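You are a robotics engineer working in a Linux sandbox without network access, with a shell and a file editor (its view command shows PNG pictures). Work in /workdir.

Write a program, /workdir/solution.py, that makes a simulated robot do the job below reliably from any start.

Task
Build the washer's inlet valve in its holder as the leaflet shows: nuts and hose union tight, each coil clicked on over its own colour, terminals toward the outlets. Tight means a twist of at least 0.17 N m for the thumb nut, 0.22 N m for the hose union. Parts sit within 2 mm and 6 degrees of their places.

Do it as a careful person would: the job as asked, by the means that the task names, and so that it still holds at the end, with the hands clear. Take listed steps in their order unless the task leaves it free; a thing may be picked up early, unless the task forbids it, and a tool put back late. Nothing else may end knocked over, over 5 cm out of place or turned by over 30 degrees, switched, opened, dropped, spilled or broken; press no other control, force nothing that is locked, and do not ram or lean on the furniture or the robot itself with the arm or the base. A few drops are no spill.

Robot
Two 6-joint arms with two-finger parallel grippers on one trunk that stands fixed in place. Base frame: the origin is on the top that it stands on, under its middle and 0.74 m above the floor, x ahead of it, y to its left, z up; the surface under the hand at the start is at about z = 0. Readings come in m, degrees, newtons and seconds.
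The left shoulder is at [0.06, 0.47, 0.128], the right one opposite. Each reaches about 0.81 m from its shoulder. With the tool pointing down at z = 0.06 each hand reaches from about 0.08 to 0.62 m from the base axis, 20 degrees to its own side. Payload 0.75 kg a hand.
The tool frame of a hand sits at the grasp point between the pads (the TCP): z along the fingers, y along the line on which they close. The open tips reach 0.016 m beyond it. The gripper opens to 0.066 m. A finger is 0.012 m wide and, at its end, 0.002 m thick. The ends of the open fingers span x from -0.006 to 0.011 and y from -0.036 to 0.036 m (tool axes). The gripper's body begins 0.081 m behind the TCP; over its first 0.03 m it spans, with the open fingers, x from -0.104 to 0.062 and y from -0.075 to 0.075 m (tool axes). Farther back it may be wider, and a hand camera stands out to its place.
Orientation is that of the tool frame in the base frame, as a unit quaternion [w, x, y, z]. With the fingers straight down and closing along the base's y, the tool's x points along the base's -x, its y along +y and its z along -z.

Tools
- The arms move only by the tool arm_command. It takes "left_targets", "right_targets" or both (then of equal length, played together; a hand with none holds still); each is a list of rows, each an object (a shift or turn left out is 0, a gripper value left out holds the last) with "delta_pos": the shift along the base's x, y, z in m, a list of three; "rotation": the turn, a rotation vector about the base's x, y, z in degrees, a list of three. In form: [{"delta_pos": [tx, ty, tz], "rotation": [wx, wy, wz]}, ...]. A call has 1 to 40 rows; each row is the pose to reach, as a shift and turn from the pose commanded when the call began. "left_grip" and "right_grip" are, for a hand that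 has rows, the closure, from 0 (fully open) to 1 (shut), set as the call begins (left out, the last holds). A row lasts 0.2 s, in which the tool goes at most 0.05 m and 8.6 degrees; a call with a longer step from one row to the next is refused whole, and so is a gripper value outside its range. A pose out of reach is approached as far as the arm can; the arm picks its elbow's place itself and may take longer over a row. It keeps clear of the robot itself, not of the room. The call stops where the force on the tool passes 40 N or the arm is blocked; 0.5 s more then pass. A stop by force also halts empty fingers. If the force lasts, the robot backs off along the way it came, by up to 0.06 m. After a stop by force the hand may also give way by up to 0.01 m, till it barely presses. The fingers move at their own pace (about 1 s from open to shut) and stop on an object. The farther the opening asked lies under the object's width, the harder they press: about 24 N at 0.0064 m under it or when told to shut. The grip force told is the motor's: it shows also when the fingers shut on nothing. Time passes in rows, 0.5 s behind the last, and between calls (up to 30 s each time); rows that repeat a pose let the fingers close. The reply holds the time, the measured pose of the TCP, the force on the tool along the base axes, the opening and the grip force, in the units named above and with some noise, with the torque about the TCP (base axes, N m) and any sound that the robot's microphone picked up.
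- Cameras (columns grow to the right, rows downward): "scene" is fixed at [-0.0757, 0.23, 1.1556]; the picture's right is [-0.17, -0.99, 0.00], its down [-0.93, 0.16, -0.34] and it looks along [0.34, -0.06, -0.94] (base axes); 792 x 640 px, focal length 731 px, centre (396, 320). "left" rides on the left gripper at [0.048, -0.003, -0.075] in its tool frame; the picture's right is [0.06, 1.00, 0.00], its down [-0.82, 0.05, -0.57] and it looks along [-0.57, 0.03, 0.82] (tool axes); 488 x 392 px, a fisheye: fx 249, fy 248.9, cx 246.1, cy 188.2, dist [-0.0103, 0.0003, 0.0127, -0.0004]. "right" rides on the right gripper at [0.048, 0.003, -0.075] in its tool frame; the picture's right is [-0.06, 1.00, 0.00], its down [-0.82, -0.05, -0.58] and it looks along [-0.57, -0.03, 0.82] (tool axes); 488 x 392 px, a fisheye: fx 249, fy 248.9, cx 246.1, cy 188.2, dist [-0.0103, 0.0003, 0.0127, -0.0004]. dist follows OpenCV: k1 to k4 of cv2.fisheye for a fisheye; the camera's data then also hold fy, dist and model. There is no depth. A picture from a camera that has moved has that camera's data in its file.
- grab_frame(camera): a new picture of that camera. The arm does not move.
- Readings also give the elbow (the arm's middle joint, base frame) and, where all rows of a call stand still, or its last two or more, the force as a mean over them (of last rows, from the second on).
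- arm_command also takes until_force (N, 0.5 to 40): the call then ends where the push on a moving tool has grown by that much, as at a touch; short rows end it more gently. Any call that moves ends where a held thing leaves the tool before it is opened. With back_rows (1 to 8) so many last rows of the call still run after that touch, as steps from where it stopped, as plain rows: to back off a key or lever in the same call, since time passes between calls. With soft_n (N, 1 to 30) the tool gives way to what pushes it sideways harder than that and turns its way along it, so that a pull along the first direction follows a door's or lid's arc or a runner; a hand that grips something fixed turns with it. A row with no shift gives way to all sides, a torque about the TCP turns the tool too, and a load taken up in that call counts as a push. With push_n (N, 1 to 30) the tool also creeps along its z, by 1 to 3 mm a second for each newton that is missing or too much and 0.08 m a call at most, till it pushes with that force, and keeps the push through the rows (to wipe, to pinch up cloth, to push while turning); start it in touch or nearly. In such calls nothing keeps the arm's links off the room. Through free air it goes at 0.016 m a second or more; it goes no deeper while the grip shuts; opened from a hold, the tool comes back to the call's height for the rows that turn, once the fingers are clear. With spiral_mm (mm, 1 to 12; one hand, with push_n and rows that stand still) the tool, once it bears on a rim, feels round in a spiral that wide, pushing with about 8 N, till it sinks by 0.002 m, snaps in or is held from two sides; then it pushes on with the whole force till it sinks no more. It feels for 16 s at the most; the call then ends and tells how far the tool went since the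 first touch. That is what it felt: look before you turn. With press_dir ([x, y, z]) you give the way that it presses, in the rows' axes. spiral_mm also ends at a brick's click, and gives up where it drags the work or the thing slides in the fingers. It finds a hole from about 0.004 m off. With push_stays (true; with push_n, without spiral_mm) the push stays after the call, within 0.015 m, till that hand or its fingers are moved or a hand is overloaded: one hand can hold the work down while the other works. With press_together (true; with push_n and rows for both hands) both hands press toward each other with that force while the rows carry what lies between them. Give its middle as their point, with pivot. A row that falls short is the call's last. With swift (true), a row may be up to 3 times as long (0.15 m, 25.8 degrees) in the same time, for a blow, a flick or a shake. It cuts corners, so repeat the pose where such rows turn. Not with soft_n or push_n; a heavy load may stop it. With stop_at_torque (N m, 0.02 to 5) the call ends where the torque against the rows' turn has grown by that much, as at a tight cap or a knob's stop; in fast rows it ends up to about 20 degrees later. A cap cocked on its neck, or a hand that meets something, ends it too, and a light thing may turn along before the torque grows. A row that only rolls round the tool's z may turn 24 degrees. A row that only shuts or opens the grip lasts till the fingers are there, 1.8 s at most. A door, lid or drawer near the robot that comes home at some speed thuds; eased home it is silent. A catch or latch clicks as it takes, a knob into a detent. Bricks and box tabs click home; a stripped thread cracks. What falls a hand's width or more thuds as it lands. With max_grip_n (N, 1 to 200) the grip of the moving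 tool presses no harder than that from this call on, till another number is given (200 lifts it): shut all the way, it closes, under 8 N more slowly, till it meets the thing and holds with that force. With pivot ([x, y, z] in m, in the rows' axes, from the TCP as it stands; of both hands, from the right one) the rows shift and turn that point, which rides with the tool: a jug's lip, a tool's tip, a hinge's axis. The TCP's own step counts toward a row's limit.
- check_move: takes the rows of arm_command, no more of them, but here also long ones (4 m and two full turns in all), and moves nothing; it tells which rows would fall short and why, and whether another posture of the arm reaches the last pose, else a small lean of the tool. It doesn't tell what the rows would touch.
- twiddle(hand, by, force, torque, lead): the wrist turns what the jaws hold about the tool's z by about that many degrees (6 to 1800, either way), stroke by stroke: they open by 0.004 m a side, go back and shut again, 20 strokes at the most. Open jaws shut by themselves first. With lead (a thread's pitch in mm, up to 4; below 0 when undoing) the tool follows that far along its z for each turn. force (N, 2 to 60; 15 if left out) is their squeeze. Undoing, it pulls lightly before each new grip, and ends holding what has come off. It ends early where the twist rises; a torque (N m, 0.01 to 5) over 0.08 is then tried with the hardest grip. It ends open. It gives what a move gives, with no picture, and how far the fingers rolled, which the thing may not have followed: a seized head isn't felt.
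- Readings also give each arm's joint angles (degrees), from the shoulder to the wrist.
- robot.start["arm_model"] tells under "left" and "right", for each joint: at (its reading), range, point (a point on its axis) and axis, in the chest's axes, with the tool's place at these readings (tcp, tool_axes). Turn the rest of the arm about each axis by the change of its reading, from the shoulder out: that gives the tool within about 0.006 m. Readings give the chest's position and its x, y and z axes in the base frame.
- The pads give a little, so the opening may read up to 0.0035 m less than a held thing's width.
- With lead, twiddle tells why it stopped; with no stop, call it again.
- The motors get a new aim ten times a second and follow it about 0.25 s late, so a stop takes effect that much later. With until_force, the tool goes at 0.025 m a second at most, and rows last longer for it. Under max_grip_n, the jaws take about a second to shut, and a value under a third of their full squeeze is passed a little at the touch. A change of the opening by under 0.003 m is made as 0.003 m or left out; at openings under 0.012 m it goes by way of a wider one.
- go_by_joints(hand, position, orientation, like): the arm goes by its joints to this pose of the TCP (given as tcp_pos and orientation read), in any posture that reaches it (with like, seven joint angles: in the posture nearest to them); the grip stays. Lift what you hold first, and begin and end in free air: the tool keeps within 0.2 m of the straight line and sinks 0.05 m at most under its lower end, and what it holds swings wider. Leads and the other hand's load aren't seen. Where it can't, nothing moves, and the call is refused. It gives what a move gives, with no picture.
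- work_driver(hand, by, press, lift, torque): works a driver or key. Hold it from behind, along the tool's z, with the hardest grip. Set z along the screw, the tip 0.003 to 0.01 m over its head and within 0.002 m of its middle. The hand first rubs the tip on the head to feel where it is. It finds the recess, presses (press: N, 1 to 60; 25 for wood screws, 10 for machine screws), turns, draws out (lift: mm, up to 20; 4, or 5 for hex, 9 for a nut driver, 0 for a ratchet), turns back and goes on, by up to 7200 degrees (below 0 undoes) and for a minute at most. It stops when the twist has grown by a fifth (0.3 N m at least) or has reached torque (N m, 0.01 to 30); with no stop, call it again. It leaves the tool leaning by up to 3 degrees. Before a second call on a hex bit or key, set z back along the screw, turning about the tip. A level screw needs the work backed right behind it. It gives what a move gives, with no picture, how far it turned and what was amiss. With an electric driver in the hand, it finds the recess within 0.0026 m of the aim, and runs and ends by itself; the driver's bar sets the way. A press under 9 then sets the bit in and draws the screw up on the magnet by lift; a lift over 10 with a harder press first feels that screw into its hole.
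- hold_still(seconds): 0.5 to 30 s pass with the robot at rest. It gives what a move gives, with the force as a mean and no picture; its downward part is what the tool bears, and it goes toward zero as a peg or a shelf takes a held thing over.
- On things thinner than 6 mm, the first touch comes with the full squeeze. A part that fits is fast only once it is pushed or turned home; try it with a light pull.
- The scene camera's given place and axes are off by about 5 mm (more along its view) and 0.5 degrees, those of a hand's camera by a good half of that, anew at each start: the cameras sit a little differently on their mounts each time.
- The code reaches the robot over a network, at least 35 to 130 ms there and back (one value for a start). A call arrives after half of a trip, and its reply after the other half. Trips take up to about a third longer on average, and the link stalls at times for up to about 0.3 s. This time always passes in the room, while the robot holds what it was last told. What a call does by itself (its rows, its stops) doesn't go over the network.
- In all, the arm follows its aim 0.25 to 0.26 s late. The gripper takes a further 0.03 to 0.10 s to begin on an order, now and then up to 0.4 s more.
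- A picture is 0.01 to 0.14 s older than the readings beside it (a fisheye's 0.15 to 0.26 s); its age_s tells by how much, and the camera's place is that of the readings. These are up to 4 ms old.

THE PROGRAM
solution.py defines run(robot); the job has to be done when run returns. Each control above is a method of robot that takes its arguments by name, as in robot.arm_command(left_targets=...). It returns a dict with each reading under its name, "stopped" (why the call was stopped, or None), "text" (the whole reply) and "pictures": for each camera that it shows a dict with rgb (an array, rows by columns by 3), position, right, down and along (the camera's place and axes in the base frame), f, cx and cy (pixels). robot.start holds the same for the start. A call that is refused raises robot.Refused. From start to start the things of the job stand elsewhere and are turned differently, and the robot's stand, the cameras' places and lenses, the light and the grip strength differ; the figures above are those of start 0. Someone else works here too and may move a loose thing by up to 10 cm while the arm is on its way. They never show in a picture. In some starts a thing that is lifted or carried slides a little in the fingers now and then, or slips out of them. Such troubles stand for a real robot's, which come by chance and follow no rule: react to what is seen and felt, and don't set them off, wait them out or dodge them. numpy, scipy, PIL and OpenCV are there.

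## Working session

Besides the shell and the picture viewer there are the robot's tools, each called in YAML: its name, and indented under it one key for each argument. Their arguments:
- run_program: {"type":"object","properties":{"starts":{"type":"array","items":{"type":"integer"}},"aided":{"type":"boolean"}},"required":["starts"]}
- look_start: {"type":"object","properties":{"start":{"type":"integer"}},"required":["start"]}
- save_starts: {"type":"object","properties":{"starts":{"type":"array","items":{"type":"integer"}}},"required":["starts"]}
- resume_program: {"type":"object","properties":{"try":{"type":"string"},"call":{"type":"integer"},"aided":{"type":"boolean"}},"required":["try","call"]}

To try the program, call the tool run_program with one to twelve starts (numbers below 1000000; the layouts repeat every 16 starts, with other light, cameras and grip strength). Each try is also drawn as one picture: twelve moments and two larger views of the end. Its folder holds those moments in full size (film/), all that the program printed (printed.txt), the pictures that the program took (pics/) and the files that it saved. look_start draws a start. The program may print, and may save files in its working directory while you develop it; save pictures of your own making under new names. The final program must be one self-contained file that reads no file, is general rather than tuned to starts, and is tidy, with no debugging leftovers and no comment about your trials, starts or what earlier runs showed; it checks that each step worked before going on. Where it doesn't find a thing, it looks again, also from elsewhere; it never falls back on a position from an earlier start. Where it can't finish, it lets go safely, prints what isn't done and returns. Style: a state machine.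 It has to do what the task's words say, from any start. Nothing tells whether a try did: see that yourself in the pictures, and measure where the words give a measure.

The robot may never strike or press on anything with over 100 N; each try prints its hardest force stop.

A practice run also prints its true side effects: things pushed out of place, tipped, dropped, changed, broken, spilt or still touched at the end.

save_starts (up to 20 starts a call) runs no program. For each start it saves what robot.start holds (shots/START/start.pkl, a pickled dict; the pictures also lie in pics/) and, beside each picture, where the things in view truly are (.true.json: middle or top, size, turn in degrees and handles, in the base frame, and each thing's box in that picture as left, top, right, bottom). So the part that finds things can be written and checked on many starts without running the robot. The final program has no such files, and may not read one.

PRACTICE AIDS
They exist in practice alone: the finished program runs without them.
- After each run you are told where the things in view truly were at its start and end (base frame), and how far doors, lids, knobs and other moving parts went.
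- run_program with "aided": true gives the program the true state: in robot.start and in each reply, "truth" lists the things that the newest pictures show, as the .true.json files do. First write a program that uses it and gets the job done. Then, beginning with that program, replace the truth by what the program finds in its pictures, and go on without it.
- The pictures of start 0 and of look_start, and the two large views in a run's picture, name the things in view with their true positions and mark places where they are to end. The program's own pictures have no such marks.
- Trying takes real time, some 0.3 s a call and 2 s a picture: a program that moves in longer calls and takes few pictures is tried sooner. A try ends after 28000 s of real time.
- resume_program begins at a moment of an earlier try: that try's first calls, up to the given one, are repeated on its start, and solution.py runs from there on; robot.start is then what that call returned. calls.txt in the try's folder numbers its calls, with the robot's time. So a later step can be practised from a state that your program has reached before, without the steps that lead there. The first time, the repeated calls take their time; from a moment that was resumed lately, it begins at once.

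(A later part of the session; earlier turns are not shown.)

```bash
cd /workdir && cat src/k_job.py src/z_run.py src/i_steps.py exp/rec.py mk.sh exp/x.py
```

```text
# ---------------------------------------------------------------- the job

# Poses round each shoulder: radius, azimuth, height, heading from the azimuth, pitch.
SURVEY = {
    "left": [(.45, -60, .14, 0, -20), (.5, -60, .14, -120, -20), (.4, -60, .14, -40, -20), (.4, -60, .1, 80, -20),
             (.5, -75, .14, 80, -20), (.45, -70, .08, 40, 0), (.3, -75, .14, -120, -20), (.3, -80, .09, 0, 25),
             (.25, -90, .14, 40, -20), (.2, -105, .14, 40, -20), (.25, -60, .09, -60, 0), (.35, -45, .1, 40, 25),
             (.3, -45, .14, -40, -20), (.25, -30, .14, -80, -20), (.25, -15, .14, -120, -20),
             (.25, -15, .14, -80, -20), (.25, -15, .14, 120, -20), (.25, -30, .14, 120, -20)],
    "right": [(.45, 45, .14, 40, -20), (.5, 45, .1, 40, -20), (.5, 30, .1, 40, -20), (.4, 30, .09, 40, 25),
              (.45, 30, .1, 0, -20), (.45, 45, .1, 0, -20), (.5, 45, .1, -40, -20), (.5, 45, .14, -120, -20),
              (.55, 60, .09, 0, 25), (.5, 75, .14, -80, -20), (.45, 75, .14, -120, -20), (.3, 75, .14, -120, -20),
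              (.2, 75, .14, -80, -20), (.25, 75, .14, 0, -20), (.32, 80, .14, 0, -20), (.35, 55, .09, 60, 0),
              (.3, 35, .12, -40, 0)]}
PARK = {"left": (.24, -35, .2, 0, 0), "right": (.24, 20, .2, 0, 0)}
STOCK = ((HOLDER, 1, 0), (BODY, 1, 0), (PLATE, 1, 14), (RACK, 1, 0), (SEAL, 1, 22), (COIL, 3, 0), (UNION, 1, 0),
         (NUT, 2, 0), (TUBE, 3, 0), (DIAPHRAGM, 3, 0), (STRAINER, 1, 0))      # kind, count, height it stands at (mm)
IN_HAND = np.array([1.5 * MM, 0.2 * MM, 2 * MM, 0.3 * DEG, 3 * DEG, 0.3 * DEG])     # along the tool's axes


def round_shoulder(arm, radius, azimuth, z, heading, pitch):
    place = arm.shoulder[:2] + radius * np.array([np.cos(azimuth * DEG), np.sin(azimuth * DEG)])
    return Pose(np.r_[place, z], hand_axes((azimuth + heading) * DEG, pitch * DEG))


class Job:
    """A state machine: each state is a method that returns the next one."""

    def __init__(self, robot):
        self.robot = robot
        self.arms = [Arm(robot, side) for side in ("left", "right")]
        self.arm = self.arms[1]             # the one that works; the other is parked
        self.room, self.views, self.built = Room(), [], []
        self.todo = list(STEPS)

    def run(self):
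        state = self.survey
        while state:
            checkpoint(self, state)  # DEV
            state = state()

    # ------------------------------------------------------------ moving about

    def use(self, arm):
        if arm is not self.arm:
            self.travel(round_shoulder(self.arm, *PARK[self.arm.side]))
            arm.read(self.arm.reply)
            self.arm = arm

    def travel(self, goal, hang=20 * MM, **options):
        """Goes to a pose over the top of everything; hang is how far the hand or its load reaches under the TCP."""
        arm = self.arm
        height = max([0.05] + [thing.top for thing in self.built]) + 14 * MM + hang

        def over(pose):
            for pull in np.arange(0, 0.1, 0.01):
                place = arm.polar(pose)
                place[0], place[2] = place[0] + pull * np.sign(0.4 - place[0]), max(place[2], height)
                if arm.posture(arm.unpolar(place)) is not None:
                    break
            return arm.unpolar(place)

        arm.move(over(arm.pose), over(goal), goal, **options)

    # ------------------------------------------------------------ states

    def survey(self):
        for arm in self.arms:
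            self.use(arm)
            for place in SURVEY[arm.side]:
                arm.move(round_shoulder(arm, *place))
                self.views.append(arm.view())
        say("matches", calibrate(self.arms, self.views))  # DEV
        return self.take_stock

    def take_stock(self):
        maps = EdgeMaps(self.views, (-0.03, -0.45), (0.66, 0.54))
        things = self.room.things
        for kind, count, z in STOCK:
            things += find(kind, maps, count, z * MM, things)
        (rack,), (seal,), (plate,) = (self.room.of_kind(kind) for kind in (RACK, SEAL, PLATE))
        along = unit((rack.pose.p - seal.pose.p) * (1, 1, 0))
        for offset in (47, 87, 127):
            pose = Pose(seal.pose.p + along * offset * MM - 17 * MM * EZ)
            things.append(fit(PLUNGER, pose, best_views(PLUNGER, pose, self.views), reaches=(2, 1.5, 1.5)))
        things.append(Thing(STAND, plate.pose))
        self.room.map_table(self.views)
        for thing in things: say(thing)  # DEV
        return self.choose

    def choose(self):
        if not self.todo:
            return None
        self.step = step = self.todo[0]
        self.grip = grip = GRIPS[step.kind]
        goal = self.seat()
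        loose = [thing for thing in self.room.of_kind(step.kind) if thing not in self.built]
        if step.kind is COIL:
            loose = [thing for thing in loose if coil_colour(thing.colour) == self.ring_colour(step)]
        self.thing = thing = min(loose, key=lambda thing: np.linalg.norm(thing.pose.p - goal.p))
        found = sorted((route for arm in self.arms for route in routes(arm, self.room, thing, goal, grip)),
                       key=lambda route: route.cost)
        if step.kind in (NUT, UNION, COIL) and not (found and found[0].cost < 2.5):
            giver, taker = sorted(self.arms, key=lambda arm: arm.radius(goal.p), reverse=True)
            found = sorted(found + relays(giver, taker, self.room, thing, goal, grip), key=lambda route: route.cost + route.relay)
        self.route = found[0]
        self.turned = goal.inverse @ self.route.goal
        say("==", step.name, self.route.arm.side, self.route.cost, "relay" * self.route.relay, self.route.goal.p, self.route.goal.yaw / DEG, heading_and_lean(self.route.hold.R)[1] / DEG)  # DEV
        return self.take

    def ring_colour(self, step):
        body = self.built[0]
        spots = [(step.seat.p[0] + a * MM, -22 * MM, 15.2 * MM) for a in (-1.5, 0, 1.5)]
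        return coil_colour(colour_of(body, body.views, spots))

    def seat(self):
        if self.step.kind is BODY:
            return self.room.of_kind(HOLDER)[0].pose @ BODY_IN_HOLDER
        return self.built[0].pose @ self.step.seat

    def others(self, thing):
        return [other for other in self.room.things if other is not thing
                and np.linalg.norm(other.pose.p - thing.pose.p) < other.kind.radius + thing.kind.radius + 0.05]

    def take(self):
        route, thing, grip = self.route, self.thing, self.grip
        self.use(route.arm)
        arm, kind = self.arm, thing.kind
        rise = kind.height - grip.span[0] + 8 * MM
        self.travel((route.start @ route.hold).raised(rise), opening=grip.width + 2 * PICK_GAP)
        seen = fit(kind, route.start, [arm.view()], blockers=self.others(thing))
        say("look", seen, "off", route.start.way_to(seen.pose))  # DEV
        tool = seen.pose @ route.hold
        arm.move(tool, pace=0.012)
        arm.settle(tool, side=0.6 * MM, height=0.7 * MM)
        say("settled", arm.tries, tool.way_to(arm.pose))  # DEV
        arm.grip(grip.shut)
        seen = fit(kind, seen.pose, [arm.view()], blockers=self.others(thing))
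        self.held = arm.pose.inverse @ seen.pose
        say("gripped", arm.opening, arm.reply[arm.side + "_grasp_force"], seen, "held-nominal", route.hold.inverse.way_to(self.held))  # DEV
        arm.move(arm.pose.raised(0.02), pace=0.008)
        return self.carry

    def look_at_load(self, view):
        seen = fit(self.thing.kind, view.tool @ self.held, [view], IN_HAND, axes=view.tool.R)
        say("in hand", seen.support, self.arm.opening, self.held.way_to(view.tool.inverse @ seen.pose))  # DEV
        return seen

    def carry(self):
        arm, step = self.arm, self.step
        self.look_at_load(arm.view())
        hang = arm.pose.p[2] - (arm.pose @ self.held).p[2]
        if self.route.relay:
            self.travel(self.route.goal.raised(8 * MM) @ self.held.inverse, hang)
            return self.set_down
        self.travel((self.seat() @ self.turned).raised(step.entry + 8 * MM) @ self.held.inverse, hang)
        view = arm.view()
        load = self.look_at_load(view)
        if self.built:
            body = self.built[0]
            seen = fit(BODY, body.pose, [view], np.array([1 * MM, 1 * MM, 0.1 * MM, 0.03 * DEG, 0.03 * DEG, 0.5 * DEG]), (2, 1.5, 1.5), [load] + self.built[1:])
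            say("body", seen.support, body.pose.way_to(seen.pose))  # DEV
            body.pose = seen.pose
        return self.put_in

    def lower(self, seat, most=13 * MM):
        """Lowers the load toward a seat till it is there or bears on something; tells how far above it it is."""
        arm, slack, lead = self.arm, self.arm.slack.copy(), 7 * MM
        height = (arm.pose @ self.held).p[2] - seat.p[2]
        while lead <= most:
            before = height
            arm.move(seat.raised(max(height, 3 * MM) - lead) @ self.held.inverse, pace=0.004, free=False)
            height = (arm.pose @ self.held).p[2] - seat.p[2]
            say("down", lead, seat.way_to(arm.pose @ self.held), arm.reply[arm.side + "_wrist_force"])  # DEV
            if before - height < 1.5 * MM:
                lead += 3 * MM
                if height < 1 * MM:
                    break
        return height

    def set_down(self):
        self.look_at_load(self.arm.view())
        self.lower(self.route.goal)
        self.release()
        self.thing.pose = fit(self.thing.kind, self.route.goal, [self.arm.view()], reaches=(8, 6, 4, 3, 2, 1.5)).pose
        say("relayed", self.route.goal.way_to(self.thing.pose))  # DEV
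        return self.choose

    def put_in(self):
        arm, step = self.arm, self.step
        seat = self.seat() @ self.turned
        inside = arm.chain.solve(seat.raised(step.entry - 1 * MM) @ self.held.inverse, arm.joints)
        hover = arm.chain.pose(arm.dipped(inside, -3 * MM)) @ self.held
        arm.move(hover @ self.held.inverse, pace=0.005)
        arm.settle(hover, self.held, side=0.35 * MM, yaw=(0.3 if step.kind.period else 3) * DEG)
        say("hover", arm.tries, seat.way_to(arm.pose @ self.held))  # DEV
        arm.dip((arm.pose @ self.held).p[2] - seat.p[2] - step.entry + 4 * MM)
        say("dip", seat.way_to(arm.pose @ self.held), arm.reply[arm.side + "_wrist_force"])  # DEV
        self.lower(seat)
        return self.screw if self.grip.turns else self.press if step.kind is COIL else self.let_go

    def screw(self):
        arm = self.arm
        arm.move(arm.pose, free=False)
        for _ in range(3):
            arm.read(self.robot.twiddle(hand=arm.side, by=1440, torque=0.25, lead=1.0))
            say("twiddle", self.seat().way_to(arm.pose @ self.held), [line for line in arm.reply["text"].split("\n") if not line.startswith(("left_", "right_", "chest"))])  # DEV
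            if arm.reply["stopped"]:
                break
        arm.aim = arm.joints + arm.slack
        return self.let_go

    def press(self):
        arm = self.arm
        row = as_row(np.zeros(6))
        arm.read(self.robot.arm_command(**{arm.side + "_targets": [row] * 15}, push_n=25))
        say("press", self.seat().way_to(arm.pose @ self.held), arm.reply[arm.side + "_wrist_force"], [line for line in arm.reply["text"].split("\n") if not line.startswith(("left_", "right_", "chest"))])  # DEV
        arm.wait(1)
        say("after", self.seat().way_to(arm.pose @ self.held), arm.reply[arm.side + "_wrist_force"])  # DEV
        arm.aim = arm.joints + arm.slack
        return self.let_go

    def release(self):
        arm = self.arm
        arm.move(arm.pose, free=False)
        arm.grip(self.grip.width + 2 * PLACE_GAP)
        arm.move(arm.pose.raised(self.thing.kind.height - self.grip.span[0] + 12 * MM), pace=0.008)

    def let_go(self):
        arm, thing = self.arm, self.thing
        self.look_at_load(arm.view())
        self.release()
        arm.grip(0.05)
        views = [arm.view()]
        seat = self.seat() @ self.turned
        if thing.kind is BODY:
            for yaw, pitch in ((-60, 0), (50, -15), (-130, 0)):
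                self.travel(Pose(seat((0, 15 * MM, 0.09)), hand_axes(yaw * DEG, pitch * DEG)), opening=0.066)
                views.append(arm.view())
        thing.pose, thing.views = seat, views
        seen = fit(thing.kind, seat, views, np.array([3 * MM, 3 * MM, 3 * MM, 1 * DEG, 1 * DEG, 3 * DEG]), blockers=self.others(thing))
        say("placed", seen, seat.way_to(seen.pose))  # DEV
        if thing.kind is BODY:
            thing.pose = fit(BODY, seen.pose, views, blockers=self.others(thing)).pose
        self.built.append(thing)
        self.todo.pop(0)
        return self.choose


def run(robot):
    Job(robot).run()


# ---------------------------------------------------------------- the leaflet's steps

LEANS = (0, -15, -25, 15, 25, 35)
GRIPS = {
    BODY: Grip((4, 16.5), 32, (0, 10, 20), (90,), ((0, 30), (0, 33))),
    DIAPHRAGM: Grip((10, 16), 12, LEANS, squeeze=3),
    PLUNGER: Grip((17, 30), 7, LEANS),
    TUBE: Grip((25, 42), 17.3, LEANS),
    PLATE: Grip((-2.5, 6.5), 32, (0, 15, 25, 35), (0,), ((0, 0), (-12, 0)), (0, -8, 8)),
    NUT: Grip((5.5, 14), 22, turns=True),
    STRAINER: Grip((18, 28), 12, LEANS),
    SEAL: Grip((0.5, 5.5), 24, LEANS, squeeze=3),
    UNION: Grip((6, 19), 35, turns=True),
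    COIL: Grip((18, 26), 30, yaws=(90, -90)),
}


class Step:
    """One thing to put in: its seat in the body's frame, and how far above the seat it first meets its guide."""

    def __init__(self, kind, seat, entry, name):
        self.kind, self.seat, self.entry, self.name = kind, Pose(np.array(seat) * MM), entry * MM, name


SIDES = {-80: "left", -40: "left", 0: "middle", 40: "right", 80: "right"}
BODY_IN_HOLDER = Pose((0, -15 * MM, 12 * MM))
STEPS = ([Step(BODY, (0, 0, 0), 13, "valve body")]
         + [Step(DIAPHRAGM, (x, 0, 15), 9, SIDES[x] + " diaphragm") for x in BORES]
         + [Step(PLUNGER, (x, 0, 18), 13, SIDES[x] + " plunger") for x in BORES]
         + [Step(TUBE, (x, 0, 19.5), 28.5, SIDES[x] + " guide tube") for x in BORES]
         + [Step(PLATE, (0, 0, 28), 33.5, "clamp plate")]
         + [Step(NUT, (x, 0, 32), 16, SIDES[x] + " thumb nut") for x in STUDS]
         + [Step(STRAINER, (0, INLET, 33), 13, "strainer"), Step(SEAL, (0, INLET, 48.5), 12.5, "seal"),
            Step(UNION, (0, INLET, 37), 24, "hose union")]
         + [Step(COIL, (x, 0, 32), 29.5, SIDES[x] + " coil") for x in (0, -40, 40)])


# ---- development recorder
import pickle as _pk, traceback as _tb, time as _time, io as _io, glob as _glob, sys as _sys
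RESUME = None   # (run folder, checkpoint number)
STOP = None     # stop when this many steps are built
class Rec:
    def __init__(s, robot):
        s._r = robot; s.start = robot.start; s.Refused = robot.Refused; s.log = []; s.n = 0; s.t = 0
    def __getattr__(s, name):
        f = getattr(s._r, name)
        def g(**k):
            r = f(**k); s.n += 1; s.t = r.get('time_s', s.t)
            s.log.append({'n': s.n, 'call': name, 'args': k, 'reply': r}); return r
        return g
    def note(s, **k): s.log.append({'n': s.n, 'call': 'note', **k})
    def save(s): _pk.dump({'start': s.start, 'log': s.log}, open('log.pkl', 'wb'))
def _fmt(x):
    if isinstance(x, Thing): return '%s %s y%.1f s%.2f' % (x.kind.name, np.round(x.pose.p * 1000, 1), x.pose.yaw / DEG, x.support)
    if isinstance(x, np.ndarray) and x.shape == (6,): return '[%.1f %.1f %.1f | %.1f %.1f %.1f]' % (*(x[:3] * 1000), *np.degrees(x[3:]))
    if isinstance(x, (float, np.floating)): return '%.4g' % x if abs(x) < .1 else '%.2f' % x
    return str(x)
def say(*a): print('%d/%.0f' % (REC.n, REC.t), *map(_fmt, a), flush=True)
class _P(_pk.Pickler):
    def persistent_id(s, o):
        if o is REC: return ('rec',)
        if isinstance(o, type) and globals().get(o.__name__) is o and o.__module__ == Pose.__module__: return ('g', o.__name__)
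        if isinstance(o, Kind): return ('g', next(k for k, v in globals().items() if v is o))
        if isinstance(o, Step) and o in STEPS: return ('step', STEPS.index(o))
        if isinstance(o, Grip): return ('grip', next(k for k, v in globals().items() if isinstance(v, Kind) and GRIPS.get(v) is o))
        if isinstance(o, View):
            if not hasattr(o, 'file'):
                o.file = 'view%d_%d.pkl' % (REC.n, id(o)); d = {k: v for k, v in o.__dict__.items() if k not in ('image', 'clear', 'arm')}
                _P(open(o.file, 'wb')).dump((o.arm.side, d))
            return ('view', o.file)
    def reducer_override(s, o):
        if not isinstance(o, type) and type(o).__module__ == Pose.__module__ and hasattr(o, '__dict__') and not callable(type(o).__dict__.get('__get__')) and type(o).__name__ in globals():
            return object.__new__, (type(o),), o.__dict__
        return NotImplemented
class _U(_pk.Unpickler):
    views = {}
    def persistent_load(s, p):
        if p[0] == 'rec': return REC
        if p[0] == 'g': return globals()[p[1]]
        if p[0] == 'step': return STEPS[p[1]]
        if p[0] == 'grip': return GRIPS[globals()[p[1]]]
        if p[1] not in _U.views:
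            side, d = _U(open(_glob.glob('/workdir/runs/*/' + p[1])[0], 'rb')).load(); v = object.__new__(View); v.__dict__.update(d); v.side = side; _U.views[p[1]] = v
        return _U.views[p[1]]
def restore(folder, n):
    job, name = _U(open(_glob.glob('/workdir/runs/%s*/ck%d_*.pkl' % (folder, n))[-1], 'rb')).load()
    for v in _U.views.values(): v.arm = job.arms[v.side == 'right']
    return job, name
class Stop(BaseException): pass
def checkpoint(job, state):
    if not _glob.glob('ck%d_*.pkl' % REC.n): _P(open('ck%d_%s.pkl' % (REC.n, state.__name__), 'wb')).dump((job, state.__name__))
    if STOP is not None and len(job.built) >= STOP and state.__name__ == 'choose': raise Stop
def run(robot):
    rec = Rec(robot); globals()['REC'] = rec
    np.set_printoptions(precision=2, suppress=True, linewidth=200)
    try:
        if RESUME:
            job, name = restore(*RESUME); rec.n = RESUME[1]; job.survey = getattr(job, name); globals().get('patch', id)(job); job.run()
        else: main(rec)
    except Stop: pass
    except Exception: print(_tb.format_exc()[-1500:])
    rec.save()
#!/bin/bash
cd /workdir
if [ "$1" = final ]; then cat src/*.py | grep -v "# DEV" > solution.py; else (cat src/*.py | sed 's/^def run(robot)/def main(robot)/'; cat exp/rec.py "$@") > solution.py; fi
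python3 -m py_compile solution.py
RESUME=('015_start17',605); STOP=13
```

```bash
cd /workdir && cat src/e_calib.py src/f_kinds.py src/g_see.py
```

```text
# ---------------------------------------------------------------- calibration on the table's texture

CELL = 0.7 * MM
PATCH = 20


def table_colour(views):
    """The table fills most of the views, so its colour is their usual one."""
    return np.median(np.vstack([view.image[::4, ::4][view.clear[::4, ::4] > 0] for view in views]), 0)


def table_mask(view):
    """1 at the pixels that show the bare table, in light or shade."""
    red, green, blue = np.moveaxis(np.log((view.image + 3) / view.arm.table_colour), 2, 0)
    tint = np.log(view.arm.table_colour[2] / view.arm.table_colour[0])
    bare = (blue - red > -0.55 * tint) & (blue - red < 0.6) & (blue - green < 0.35) & (blue - green > -0.15) & (blue > -0.8)
    return bare.astype(np.float32)


class TableMap:
    """The table's fine texture in a view, as seen from straight above on a grid that all views share."""

    SIZE = 640

    def __init__(self, view):
        middle = view.pose.p + 0.3 * view.pose.p[2] * view.pose.R[:, 2]
        self.corner = np.round(middle[:2] / CELL).astype(int) - self.SIZE // 2
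        x, y = np.meshgrid(*(CELL * (self.corner[:, None] + np.arange(self.SIZE))), indexing="ij")
        points = np.stack([x, y, 0 * x], -1)
        pixels = view.pixels(points)
        bare = cv2.erode(table_mask(view), np.ones((7, 7))) * view.clear
        sharp = ((points - view.pose.p) ** 2).sum(2) < 0.45 * view.pose.p[2]
        self.valid = ((sample(bare, pixels) > 0.99) & sharp).astype(np.float32)
        shade = sample(np.log(view.image.sum(2) + 1), pixels) * self.valid
        fine, coarse = (cv2.GaussianBlur(shade, (0, 0), s) / (cv2.GaussianBlur(self.valid, (0, 0), s) + 1e-6)
                        for s in (1.2, 5))
        self.texture = (fine - coarse) * self.valid
        self.cover = cv2.blur(self.valid, (2 * PATCH + 1,) * 2)

    def covers(self, cell, margin):
        i, j = cell - self.corner
        return min(i, j) >= margin and max(i, j) < self.SIZE - margin and self.cover[i, j] > 0.97

    def patch(self, cell, half):
        i, j = cell - self.corner
        return self.texture[i - half:i + half + 1, j - half:j + half + 1]


def peak_offset(before, at, after):
    return 0.5 * (before - after) / np.minimum(before - 2 * at + after, -1e-9)


def match_table(views, search):
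    """Pairs of views, and their pairs of rays, that show the same spot of the table."""
    maps, pairs, rays = [TableMap(view) for view in views], [], []
    low, high = np.min([m.corner for m in maps], 0), np.max([m.corner for m in maps], 0) + TableMap.SIZE
    for cell in np.stack(np.meshgrid(*map(np.arange, low, high, (30, 30))), -1).reshape(-1, 2):
        seen = [k for k, m in enumerate(maps) if m.covers(cell, PATCH + search)]
        if len(seen) < 2:
            continue
        spot = np.r_[cell * CELL, 0]
        a = min(seen, key=lambda k: np.linalg.norm(views[k].pose.p - spot))
        for b in seen:
            if b == a:
                continue
            score = cv2.matchTemplate(maps[b].patch(cell, PATCH + search), maps[a].patch(cell, PATCH),
                                      cv2.TM_CCOEFF_NORMED)
            i, j = np.unravel_index(score.argmax(), score.shape)
            if score[i, j] > 0.55 and 0 < min(i, j) and max(i, j) < 2 * search:
                shift = [i + peak_offset(*score[i - 1:i + 2, j]), j + peak_offset(*score[i, j - 1:j + 2]), search]
                pairs.append((a, b))
                rays.append((views[a].pose.inverse(spot), views[b].pose.inverse(spot + (np.array(shift) - search) * CELL)))
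    return np.array(pairs), unit(np.array(rays).reshape(-1, 2, 3))


def match_equations(poses, pairs, rays, scale):
    """Normal equations for small moves of the cameras that bring matched rays together, and the misses in pixels."""
    places, axes = np.array([pose.p for pose in poses]), np.array([pose.R for pose in poses])

    def misses(moves):
        p = [places[pairs[:, k]] + moves[6 * k:6 * k + 3] for k in (0, 1)]
        R = [(turn(moves[6 * k + 3:6 * k + 6]) @ axes)[pairs[:, k]] for k in (0, 1)]
        ray = np.einsum("nij,nj->ni", R[0], rays[:, 0])
        spots = p[0] - ray * (p[0][:, 2:] / ray[:, 2:])
        return 250 * (unit(np.einsum("nji,nj->ni", R[1], spots - p[1])) - rays[:, 1])

    miss = misses(np.zeros(12))
    slopes = np.stack([(misses(1e-6 * e) - miss) / 1e-6 for e in np.eye(12)], -1)
    jacobian = np.zeros((len(pairs), 3, len(poses), 6))
    for k in (0, 1):
        jacobian[np.arange(len(pairs)), :, pairs[:, k]] = slopes[..., 6 * k:6 * k + 6]
    jacobian, size = jacobian.reshape(miss.size, -1), np.linalg.norm(miss, axis=1)
    weighted = jacobian.T / np.repeat(0.3 ** 2 * (1 + (size / scale) ** 2), 3)
    return weighted @ jacobian, weighted @ miss.ravel(), size


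ARM_ERRORS = np.r_[[2 * DEG] * 6, [2 * MM] * 3, [0.3 * DEG] * 2, [3 * MM] * 3, [0.3 * DEG] * 3]
READING_ERRORS = np.repeat([0.15 * MM, 0.05 * DEG], 3)


def with_errors(arm, errors):
    """The chain and the camera's mount under errors of the joints, of the foot and of the mount."""
    chain = arm.told.corrected(errors[:6], errors[6:9], np.r_[errors[9:11], 0])
    return chain, arm.told_mount.moved(errors[11:14], errors[14:])


def calibrate(arms, views):
    """Corrects the arms' chains and mounts so that all views agree; returns each arm's count of good matches."""
    for arm in arms:
        arm.table_colour = table_colour([view for view in views if view.arm is arm])
    count = len(ARM_ERRORS)
    owner = np.array([arms.index(view.arm) for view in views])
    spread = np.r_[np.tile(ARM_ERRORS, len(arms)), np.tile(READING_ERRORS, len(views))]
    values = np.zeros(len(spread))
    errors, wobble = values[:count * len(arms)].reshape(-1, count), values[count * len(arms):].reshape(-1, 6)

    def cameras(change):
        settings = [with_errors(arm, own + change) for arm, own in zip(arms, errors)]
        return [settings[k][0].pose(view.joints) @ settings[k][1] for view, k in zip(views, owner)]

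    for search, noise in ((48, 1.5), (10, 0.7), (4, 0.4)):
        pairs, rays = match_table(views, search)
        if len(pairs) < 30:
            return [0] * len(arms)
        poses = cameras(0)
        effect = np.zeros((len(views), 6, len(arms), count))
        for column, change in enumerate(1e-6 * np.eye(count)):
            effect[np.arange(len(views)), :, owner, column] = [a.way_to(b) / 1e-6 for a, b in zip(poses, cameras(change))]
        effect = np.hstack([effect.reshape(wobble.size, -1), np.eye(wobble.size)])
        for scale in np.geomspace(search / 2, noise, 10):
            poses = [pose.moved(way[:3], way[3:]) for pose, way in zip(cameras(0), wobble)]
            normal, pull, size = match_equations(poses, pairs, rays, scale)
            values -= np.linalg.solve(effect.T @ normal @ effect + np.diag(spread ** -2),
                                      effect.T @ pull + values / spread ** 2)
        for arm, own in zip(arms, errors):
            arm.chain, arm.mount = with_errors(arm, own)
        for view in views:
            view.place()
    calibrate.info = errors, wobble, size  # DEV
    return [int(((size < 1) & (owner[pairs] == k).all(1)).sum()) for k in range(len(arms))]


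# ---------------------------------------------------------------- the things of the job

class Kind:
    """A kind of thing: its shape, the heights of its telling edges, and spots (mm) that show its colour."""

    def __init__(self, name, shape, levels, spots, period=0, step=1.5):
        self.name, self.shape, self.levels = name, shape, np.array(levels) * MM
        self.spots = np.array(spots, float) * MM
        self.period = period * DEG          # the turn after which it looks the same; 0 if round
        self.step = step * MM

    def edges(self, eye):
        """Points on the edges that it shows to the eye, and the edges' directions there."""
        points, ways = joined(piece.edges(eye, self.step) for piece in self.shape)
        shown = ~hidden(self.shape, eye, points)
        return points[shown], ways[shown]

    @cached_property
    def outline(self):
        """Points all over its edges."""
        return joined(piece.edges(EZ, 4 * MM) for piece in self.shape)[0]

    def alike(self, pose):
        """The poses in which it looks as in this one."""
        return [pose @ upright(0, 0, 0, yaw) for yaw in np.arange(0, 359 * DEG, self.period or 15 * DEG)]

    @cached_property
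    def radius(self):
        return np.hypot(*self.outline[:, :2].T).max()

    @cached_property
    def height(self):
        return self.outline[:, 2].max()


def spots_round(radius, z):
    return [(radius * np.cos(a), radius * np.sin(a), z) for a in np.arange(8) * np.pi / 4]


BORES = (-40, 0, 40)
STUDS = (-80, 80)
INLET = 62

HOLDER = Kind("holder", [Box((-118, 118), (-73, 73), (0, 11.8)), Box((-20, 20), (-71, -61), (11.8, 22))]
              + [Ring(3, 12, x, y) for x in (-100, 100) for y in (-60, 60)]
              + [Box((s * 97.7, s * 108), (-45, 15), (11.8, 24.8), rims=(1,)) for s in (-1, 1)]
              + [Box((s * 64, s * 94.7), (-15 + t * 21.5, -15 + t * 30), (11.8, 24.8), rims=(1,))
                 for s in (-1, 1) for t in (-1, 1)],
              (11.8, 24.8), [(x, y, 12) for x in (-40, 0, 40) for y in (-30, 0, 30, 55)], 360, 4)
BODY = Kind("body", [Box((-94, 94), (-18, 18), (0, 23.8), 2), Box((-16, 16), (18, 77.7), (0, 17), 2),
                     Rod(13, (17, 45.1), 0, INLET, rims=(1,)), Ring(9.3, 45.1, 0, INLET)]
            + [piece for x in BORES for piece in (
                Ring(12.1, 23.8, x), Rod(6.6, (-25.5, -18), x, 8.5, rims=(0,), along_y=True),
                Rod(5.6, (-40, -25.5), x, 8.5, rims=(0,), along_y=True))]
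            + [piece for x in STUDS for piece in (
                Box((x - 12, x + 12), (-12, 12), (23.8, 27.8), rims=(1,)), Rod(3, (27.8, 47.3), x, rims=(1,)))],
            (23.8, 45.1), [(x, y, 24) for x in (-60, -20, 20, 60) for y in (-12, 12)], 360, 2.5)
DIAPHRAGM = Kind("diaphragm", [Rod(11.5, (0, 3)), Rod(6, (3, 15.7), rims=(1,)), Ring(4, 15.7)],
                 (3, 15.7), spots_round(9.5, 3))
RACK = Kind("rack", [Box((-85, 85), (-20, 20), (0, 14))], (14,), [(x, 13, 14) for x in (-45, 0, 45)], 180, 4)
STAND = Kind("stand", [Box((s * 54, s * 66), (-24.5, 24.5), (-14, 0)) for s in (-1, 1)], (14,), [], 180, 4)
PLUNGER = Kind("plunger", [Rod(3.5, (0, 29.7), rims=(1,))], (29.7,), [(0, 0, 29.7)], step=1)
TUBE = Kind("guide tube", [Rod(11.5, (0, 4.5), rims=()), Rod(15, (4.5, 8.4)), Rod(8.65, (8.4, 41), rims=(1,))],
            (8.4, 41), spots_round(4, 42))
PLATE = Kind("clamp plate", [Box((-92.5, 92.5), (-16, 16), (0, 4), 5)] + [Ring(9.6, 4, x) for x in BORES]
             + [Ring(4, 4, x) for x in STUDS], (4,), [(x, y, 4) for x in (-60, -20, 20, 60) for y in (-9, 9)], 180, 2.5)
NUT = Kind("thumb nut", [Rod(7.6, (0, 4), rims=()), Rod(11, (4, 13.8)), Ring(3, 13.8)], (13.8,), spots_round(7, 14))
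STRAINER = Kind("strainer", [Rod(8.6, (0, 13), rims=(0,)), Rod(12, (13, 15.3)), Rod(6, (15.3, 27), rims=(1,)),
                             Ring(3.6, 27)], (15.3, 27), spots_round(9.5, 15.3))
SEAL = Kind("seal", [Rod(12, (0, 4.8)), Ring(6.8, 4.8)], (4.8,), spots_round(9.5, 5))
UNION = Kind("hose union", [Rod(17.5, (0, 19)), Rod(8.5, (19, 42.3), rims=(1,)), Ring(6.6, 42.3)],
             (19, 42.3), spots_round(14, 19))
COIL = Kind("coil", [Box((-15, 15), (-15, 15), (0, 26), 4), Ring(9.1, 26), Box((-9, 9), (-23, -15), (4, 17))],
            (17, 26), spots_round(12, 26), 360)


class Thing:
    def __init__(self, kind, pose, support=1.0):
        self.kind, self.pose, self.support = kind, pose, support

    def hides(self, eye, points):
        inward = self.pose.inverse
        return hidden(self.kind.shape, inward(eye), inward(points))

    def distance(self, points):
        points = self.pose.inverse(points)
        return np.min([piece.distance(points) for piece in self.kind.shape], 0)

    @property
    def top(self):
        return self.pose.p[2] + self.kind.height


# ---------------------------------------------------------------- finding things by their edges

def in_sight(view, points, blockers=()):
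    """The points' pixels, and which of them nothing is known to hide."""
    pixels = view.pixels(points)
    shown = sample(view.clear, pixels[None])[0] > 0.99
    for thing in blockers:
        shown &= ~thing.hides(view.pose.p, points)
    return pixels, shown


def nearest_edges(view, pixels, normals, reach):
    """How many pixels along each normal the likeliest edge lies, and how sure an edge it is (0 to 1)."""
    steps = np.arange(-reach - 1.5, reach + 1.51, 0.5)
    lines = pixels[:, None] + steps[:, None] * normals[:, None]
    along = normals[:, None, ::-1] * (1, -1)
    profile = sum(sample(view.image, lines + k * along, cv2.INTER_CUBIC) for k in (-1, 0, 1)) / 3
    slope = np.linalg.norm(profile[:, 2:] - profile[:, :-2], axis=2)
    before, at, after = slope[:, :-2], slope[:, 1:-1], slope[:, 2:]
    merit = np.sqrt(at) * (at >= before) * (at > after) * np.exp(-0.85 * (steps[2:-2] / reach) ** 2)
    best = np.arange(len(pixels)), merit.argmax(1)
    contrast = at[best] * (merit[best] > 0) / (profile[:, 2:-2].mean(2)[best] + 60)
    offsets = steps[2:-2][best[1]] + 0.5 * np.clip(peak_offset(before[best], at[best], after[best]), -1, 1)
    return offsets, np.clip(contrast / 0.14, 0, 1) ** 2


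FLAT = np.array([10 * MM, 10 * MM, 0.2 * MM, 0.1 * DEG, 0.1 * DEG, 10 * DEG])


def fit(kind, pose, views, spread=FLAT, reaches=(4, 3, 2, 1.5, 1.5), blockers=(), axes=np.eye(3)):
    """The thing near this pose whose edges lie best on those in the views; spread (along axes) holds it back."""
    if not kind.period:
        spread = np.r_[spread[:5], 0.1 * DEG]
    both = np.kron(np.eye(2), axes)
    stiffness, guess, support = both @ np.diag(spread ** -2.0) @ both.T, pose, 0.0
    for reach in reaches:
        normal, pull, found, sought = stiffness.copy(), stiffness @ pose.way_to(guess), 0.0, 0
        for view in views:
            points, ways = kind.edges(pose.inverse(view.pose.p))
            points, ways = pose(points), ways @ pose.R.T
            pixels, shown = in_sight(view, points, blockers)
            if shown.sum() < 6:
                continue
            points, ways, pixels = points[shown], ways[shown], pixels[shown]
            slopes = np.stack([view.pixels(points + 1e-5 * axis) - pixels for axis in np.eye(3)], 1) / 1e-5
            along = np.einsum("nk,nkc->nc", ways, slopes)
            normals = unit(along[:, ::-1] * (1, -1) + 1e-9)
            offsets, sure = nearest_edges(view, pixels, normals, reach)
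            shift = np.einsum("nkc,nc->nk", slopes, normals)
            jacobian = np.hstack([shift, np.cross(points - pose.p, shift)])
            share = np.minimum(np.linalg.norm(along, axis=1) * kind.step / 3, 1)
            weights = share * sure / (1 + (offsets / (0.3 * reach + 0.2)) ** 2) ** 2
            normal += jacobian.T @ (jacobian * weights[:, None])
            pull += jacobian.T @ (weights * offsets)
            found, sought = found + (share * sure * np.exp(-offsets ** 2)).sum(), sought + share.sum()
        way = np.linalg.solve(normal, pull)
        pose, support = pose.moved(way[:3], way[3:]), found / (sought + 5)
    return Thing(kind, pose, support)


def colour_of(thing, views, spots=None, blockers=()):
    """The usual colour at a thing's spots, in shares of the table's."""
    points = thing.pose(thing.kind.spots if spots is None else spots)
    colours = [np.zeros((0, 3))]
    for view in views:
        pixels, shown = in_sight(view, points, [thing, *blockers])
        colours.append(sample(view.image, pixels[None])[0][shown] / view.arm.table_colour)
    colours = np.vstack(colours)
    return np.median(colours, 0) if len(colours) else np.ones(3)


class EdgeMaps:
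    """Level edges on which the views agree, as maps of a part of the table, one for each height asked for."""

    CELL = 1.25 * MM
    NEAR = 0.24         # how far from a camera's foot its picture is used

    def __init__(self, views, low, high):
        self.views, self.low, self.maps = views, np.array(low), {}
        self.size = np.ceil((np.array(high) - low) / self.CELL).astype(int)

    def at(self, height):
        """Edges as complex numbers whose angle is twice that of their normals."""
        level = round(height / MM)
        if level not in self.maps:
            total, weight = np.zeros(self.size, np.complex64), np.full(self.size, 1e-3, np.float32)
            for view in self.views:
                middle = (view.pose.p[:2] + 0.05 * view.pose.R[:2, 2] - self.low) / self.CELL
                first, last = (np.clip(middle + s * self.NEAR / self.CELL, 0, self.size).astype(int) for s in (-1, 1))
                if (last - first).min() < 8:
                    continue
                x, y = np.meshgrid(*(self.low[k] + self.CELL * np.arange(first[k], last[k]) for k in (0, 1)), indexing="ij")
                points = np.stack([x, y, 0 * x + level * MM], -1)
                pixels = view.pixels(points)
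                shade = np.log(sample(view.image, pixels) + 25)
                gx, gy = (cv2.Sobel(shade, -1, k, 1 - k, scale=1 / 8) for k in (0, 1))
                edges = ((gx + 1j * gy) ** 2).sum(2) / ((gx * gx + gy * gy).sum(2) + 0.07 ** 2)
                drop, squared = view.pose.p[2] - level * MM, ((points - view.pose.p) ** 2).sum(2)
                trust = sample(view.clear, pixels) * (0.15 * drop / np.maximum(squared, 0.15 * drop)) ** 2
                window = np.s_[first[0]:last[0], first[1]:last[1]]
                total[window] += trust * edges
                weight[window] += trust
            self.maps[level] = total / (weight + 0.05)
        return self.maps[level]

    def candidates(self, kind, z, count):
        """The likeliest poses of a kind of thing that stands at height z, each with its score."""
        pooled = 2 if kind.radius > 50 * MM else 1
        cell = pooled * self.CELL
        half = int(kind.radius / cell) + 2
        points, ways = kind.edges(EZ)
        layers = []
        for level in kind.levels:
            chosen = (np.abs(points[:, 2] - level) < 0.6 * MM) & (ways[:, 2] == 0)
            parts = [cv2.blur(part(self.at(z + level)).copy(), (2 * pooled - 1,) * 2)[::pooled, ::pooled].copy()
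                     for part in (np.real, np.imag)]
            layers.append((points[chosen, :2] @ (1, 1j), ways[chosen, :2] @ (1j, -1), parts))
        best, best_yaw = np.zeros((2,) + layers[0][2][0].shape, np.float32)
        for yaw in np.arange(0, kind.period or 1e-9, min(2 * cell / kind.radius, 10 * DEG)):
            score = 0
            for places, normals, parts in layers:
                places, pattern = places * np.exp(1j * yaw) / cell, np.zeros((2 * half + 1,) * 2, np.complex64)
                cells = tuple(np.round(part).astype(int) + half for part in (places.real, places.imag))
                np.add.at(pattern, cells, (normals * np.exp(1j * yaw)) ** 2)
                score += sum(cv2.filter2D(edges, -1, part.copy(), borderType=cv2.BORDER_CONSTANT)
                             for edges, part in zip(parts, (pattern.real, pattern.imag)))
            best_yaw[score > best] = yaw
            best = np.maximum(best, score)
        found, total = [], sum(len(layer[0]) for layer in layers)
        for _ in range(count):
            i, j = np.unravel_index(best.argmax(), best.shape)
            found.append((best[i, j] / total, upright(*(self.low + cell * np.array([i, j])), z, best_yaw[i, j])))
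            cv2.circle(best, (int(j), int(i)), int(12 * MM / cell), -1, -1)
        return found


def best_views(kind, pose, views, count=6):
    """The views that show a thing there largest and most fully."""
    def merit(view):
        return in_sight(view, pose(kind.outline))[1].mean() ** 2 / np.linalg.norm(view.pose.p - pose.p) ** 2

    return sorted(views, key=merit, reverse=True)[:count]
```

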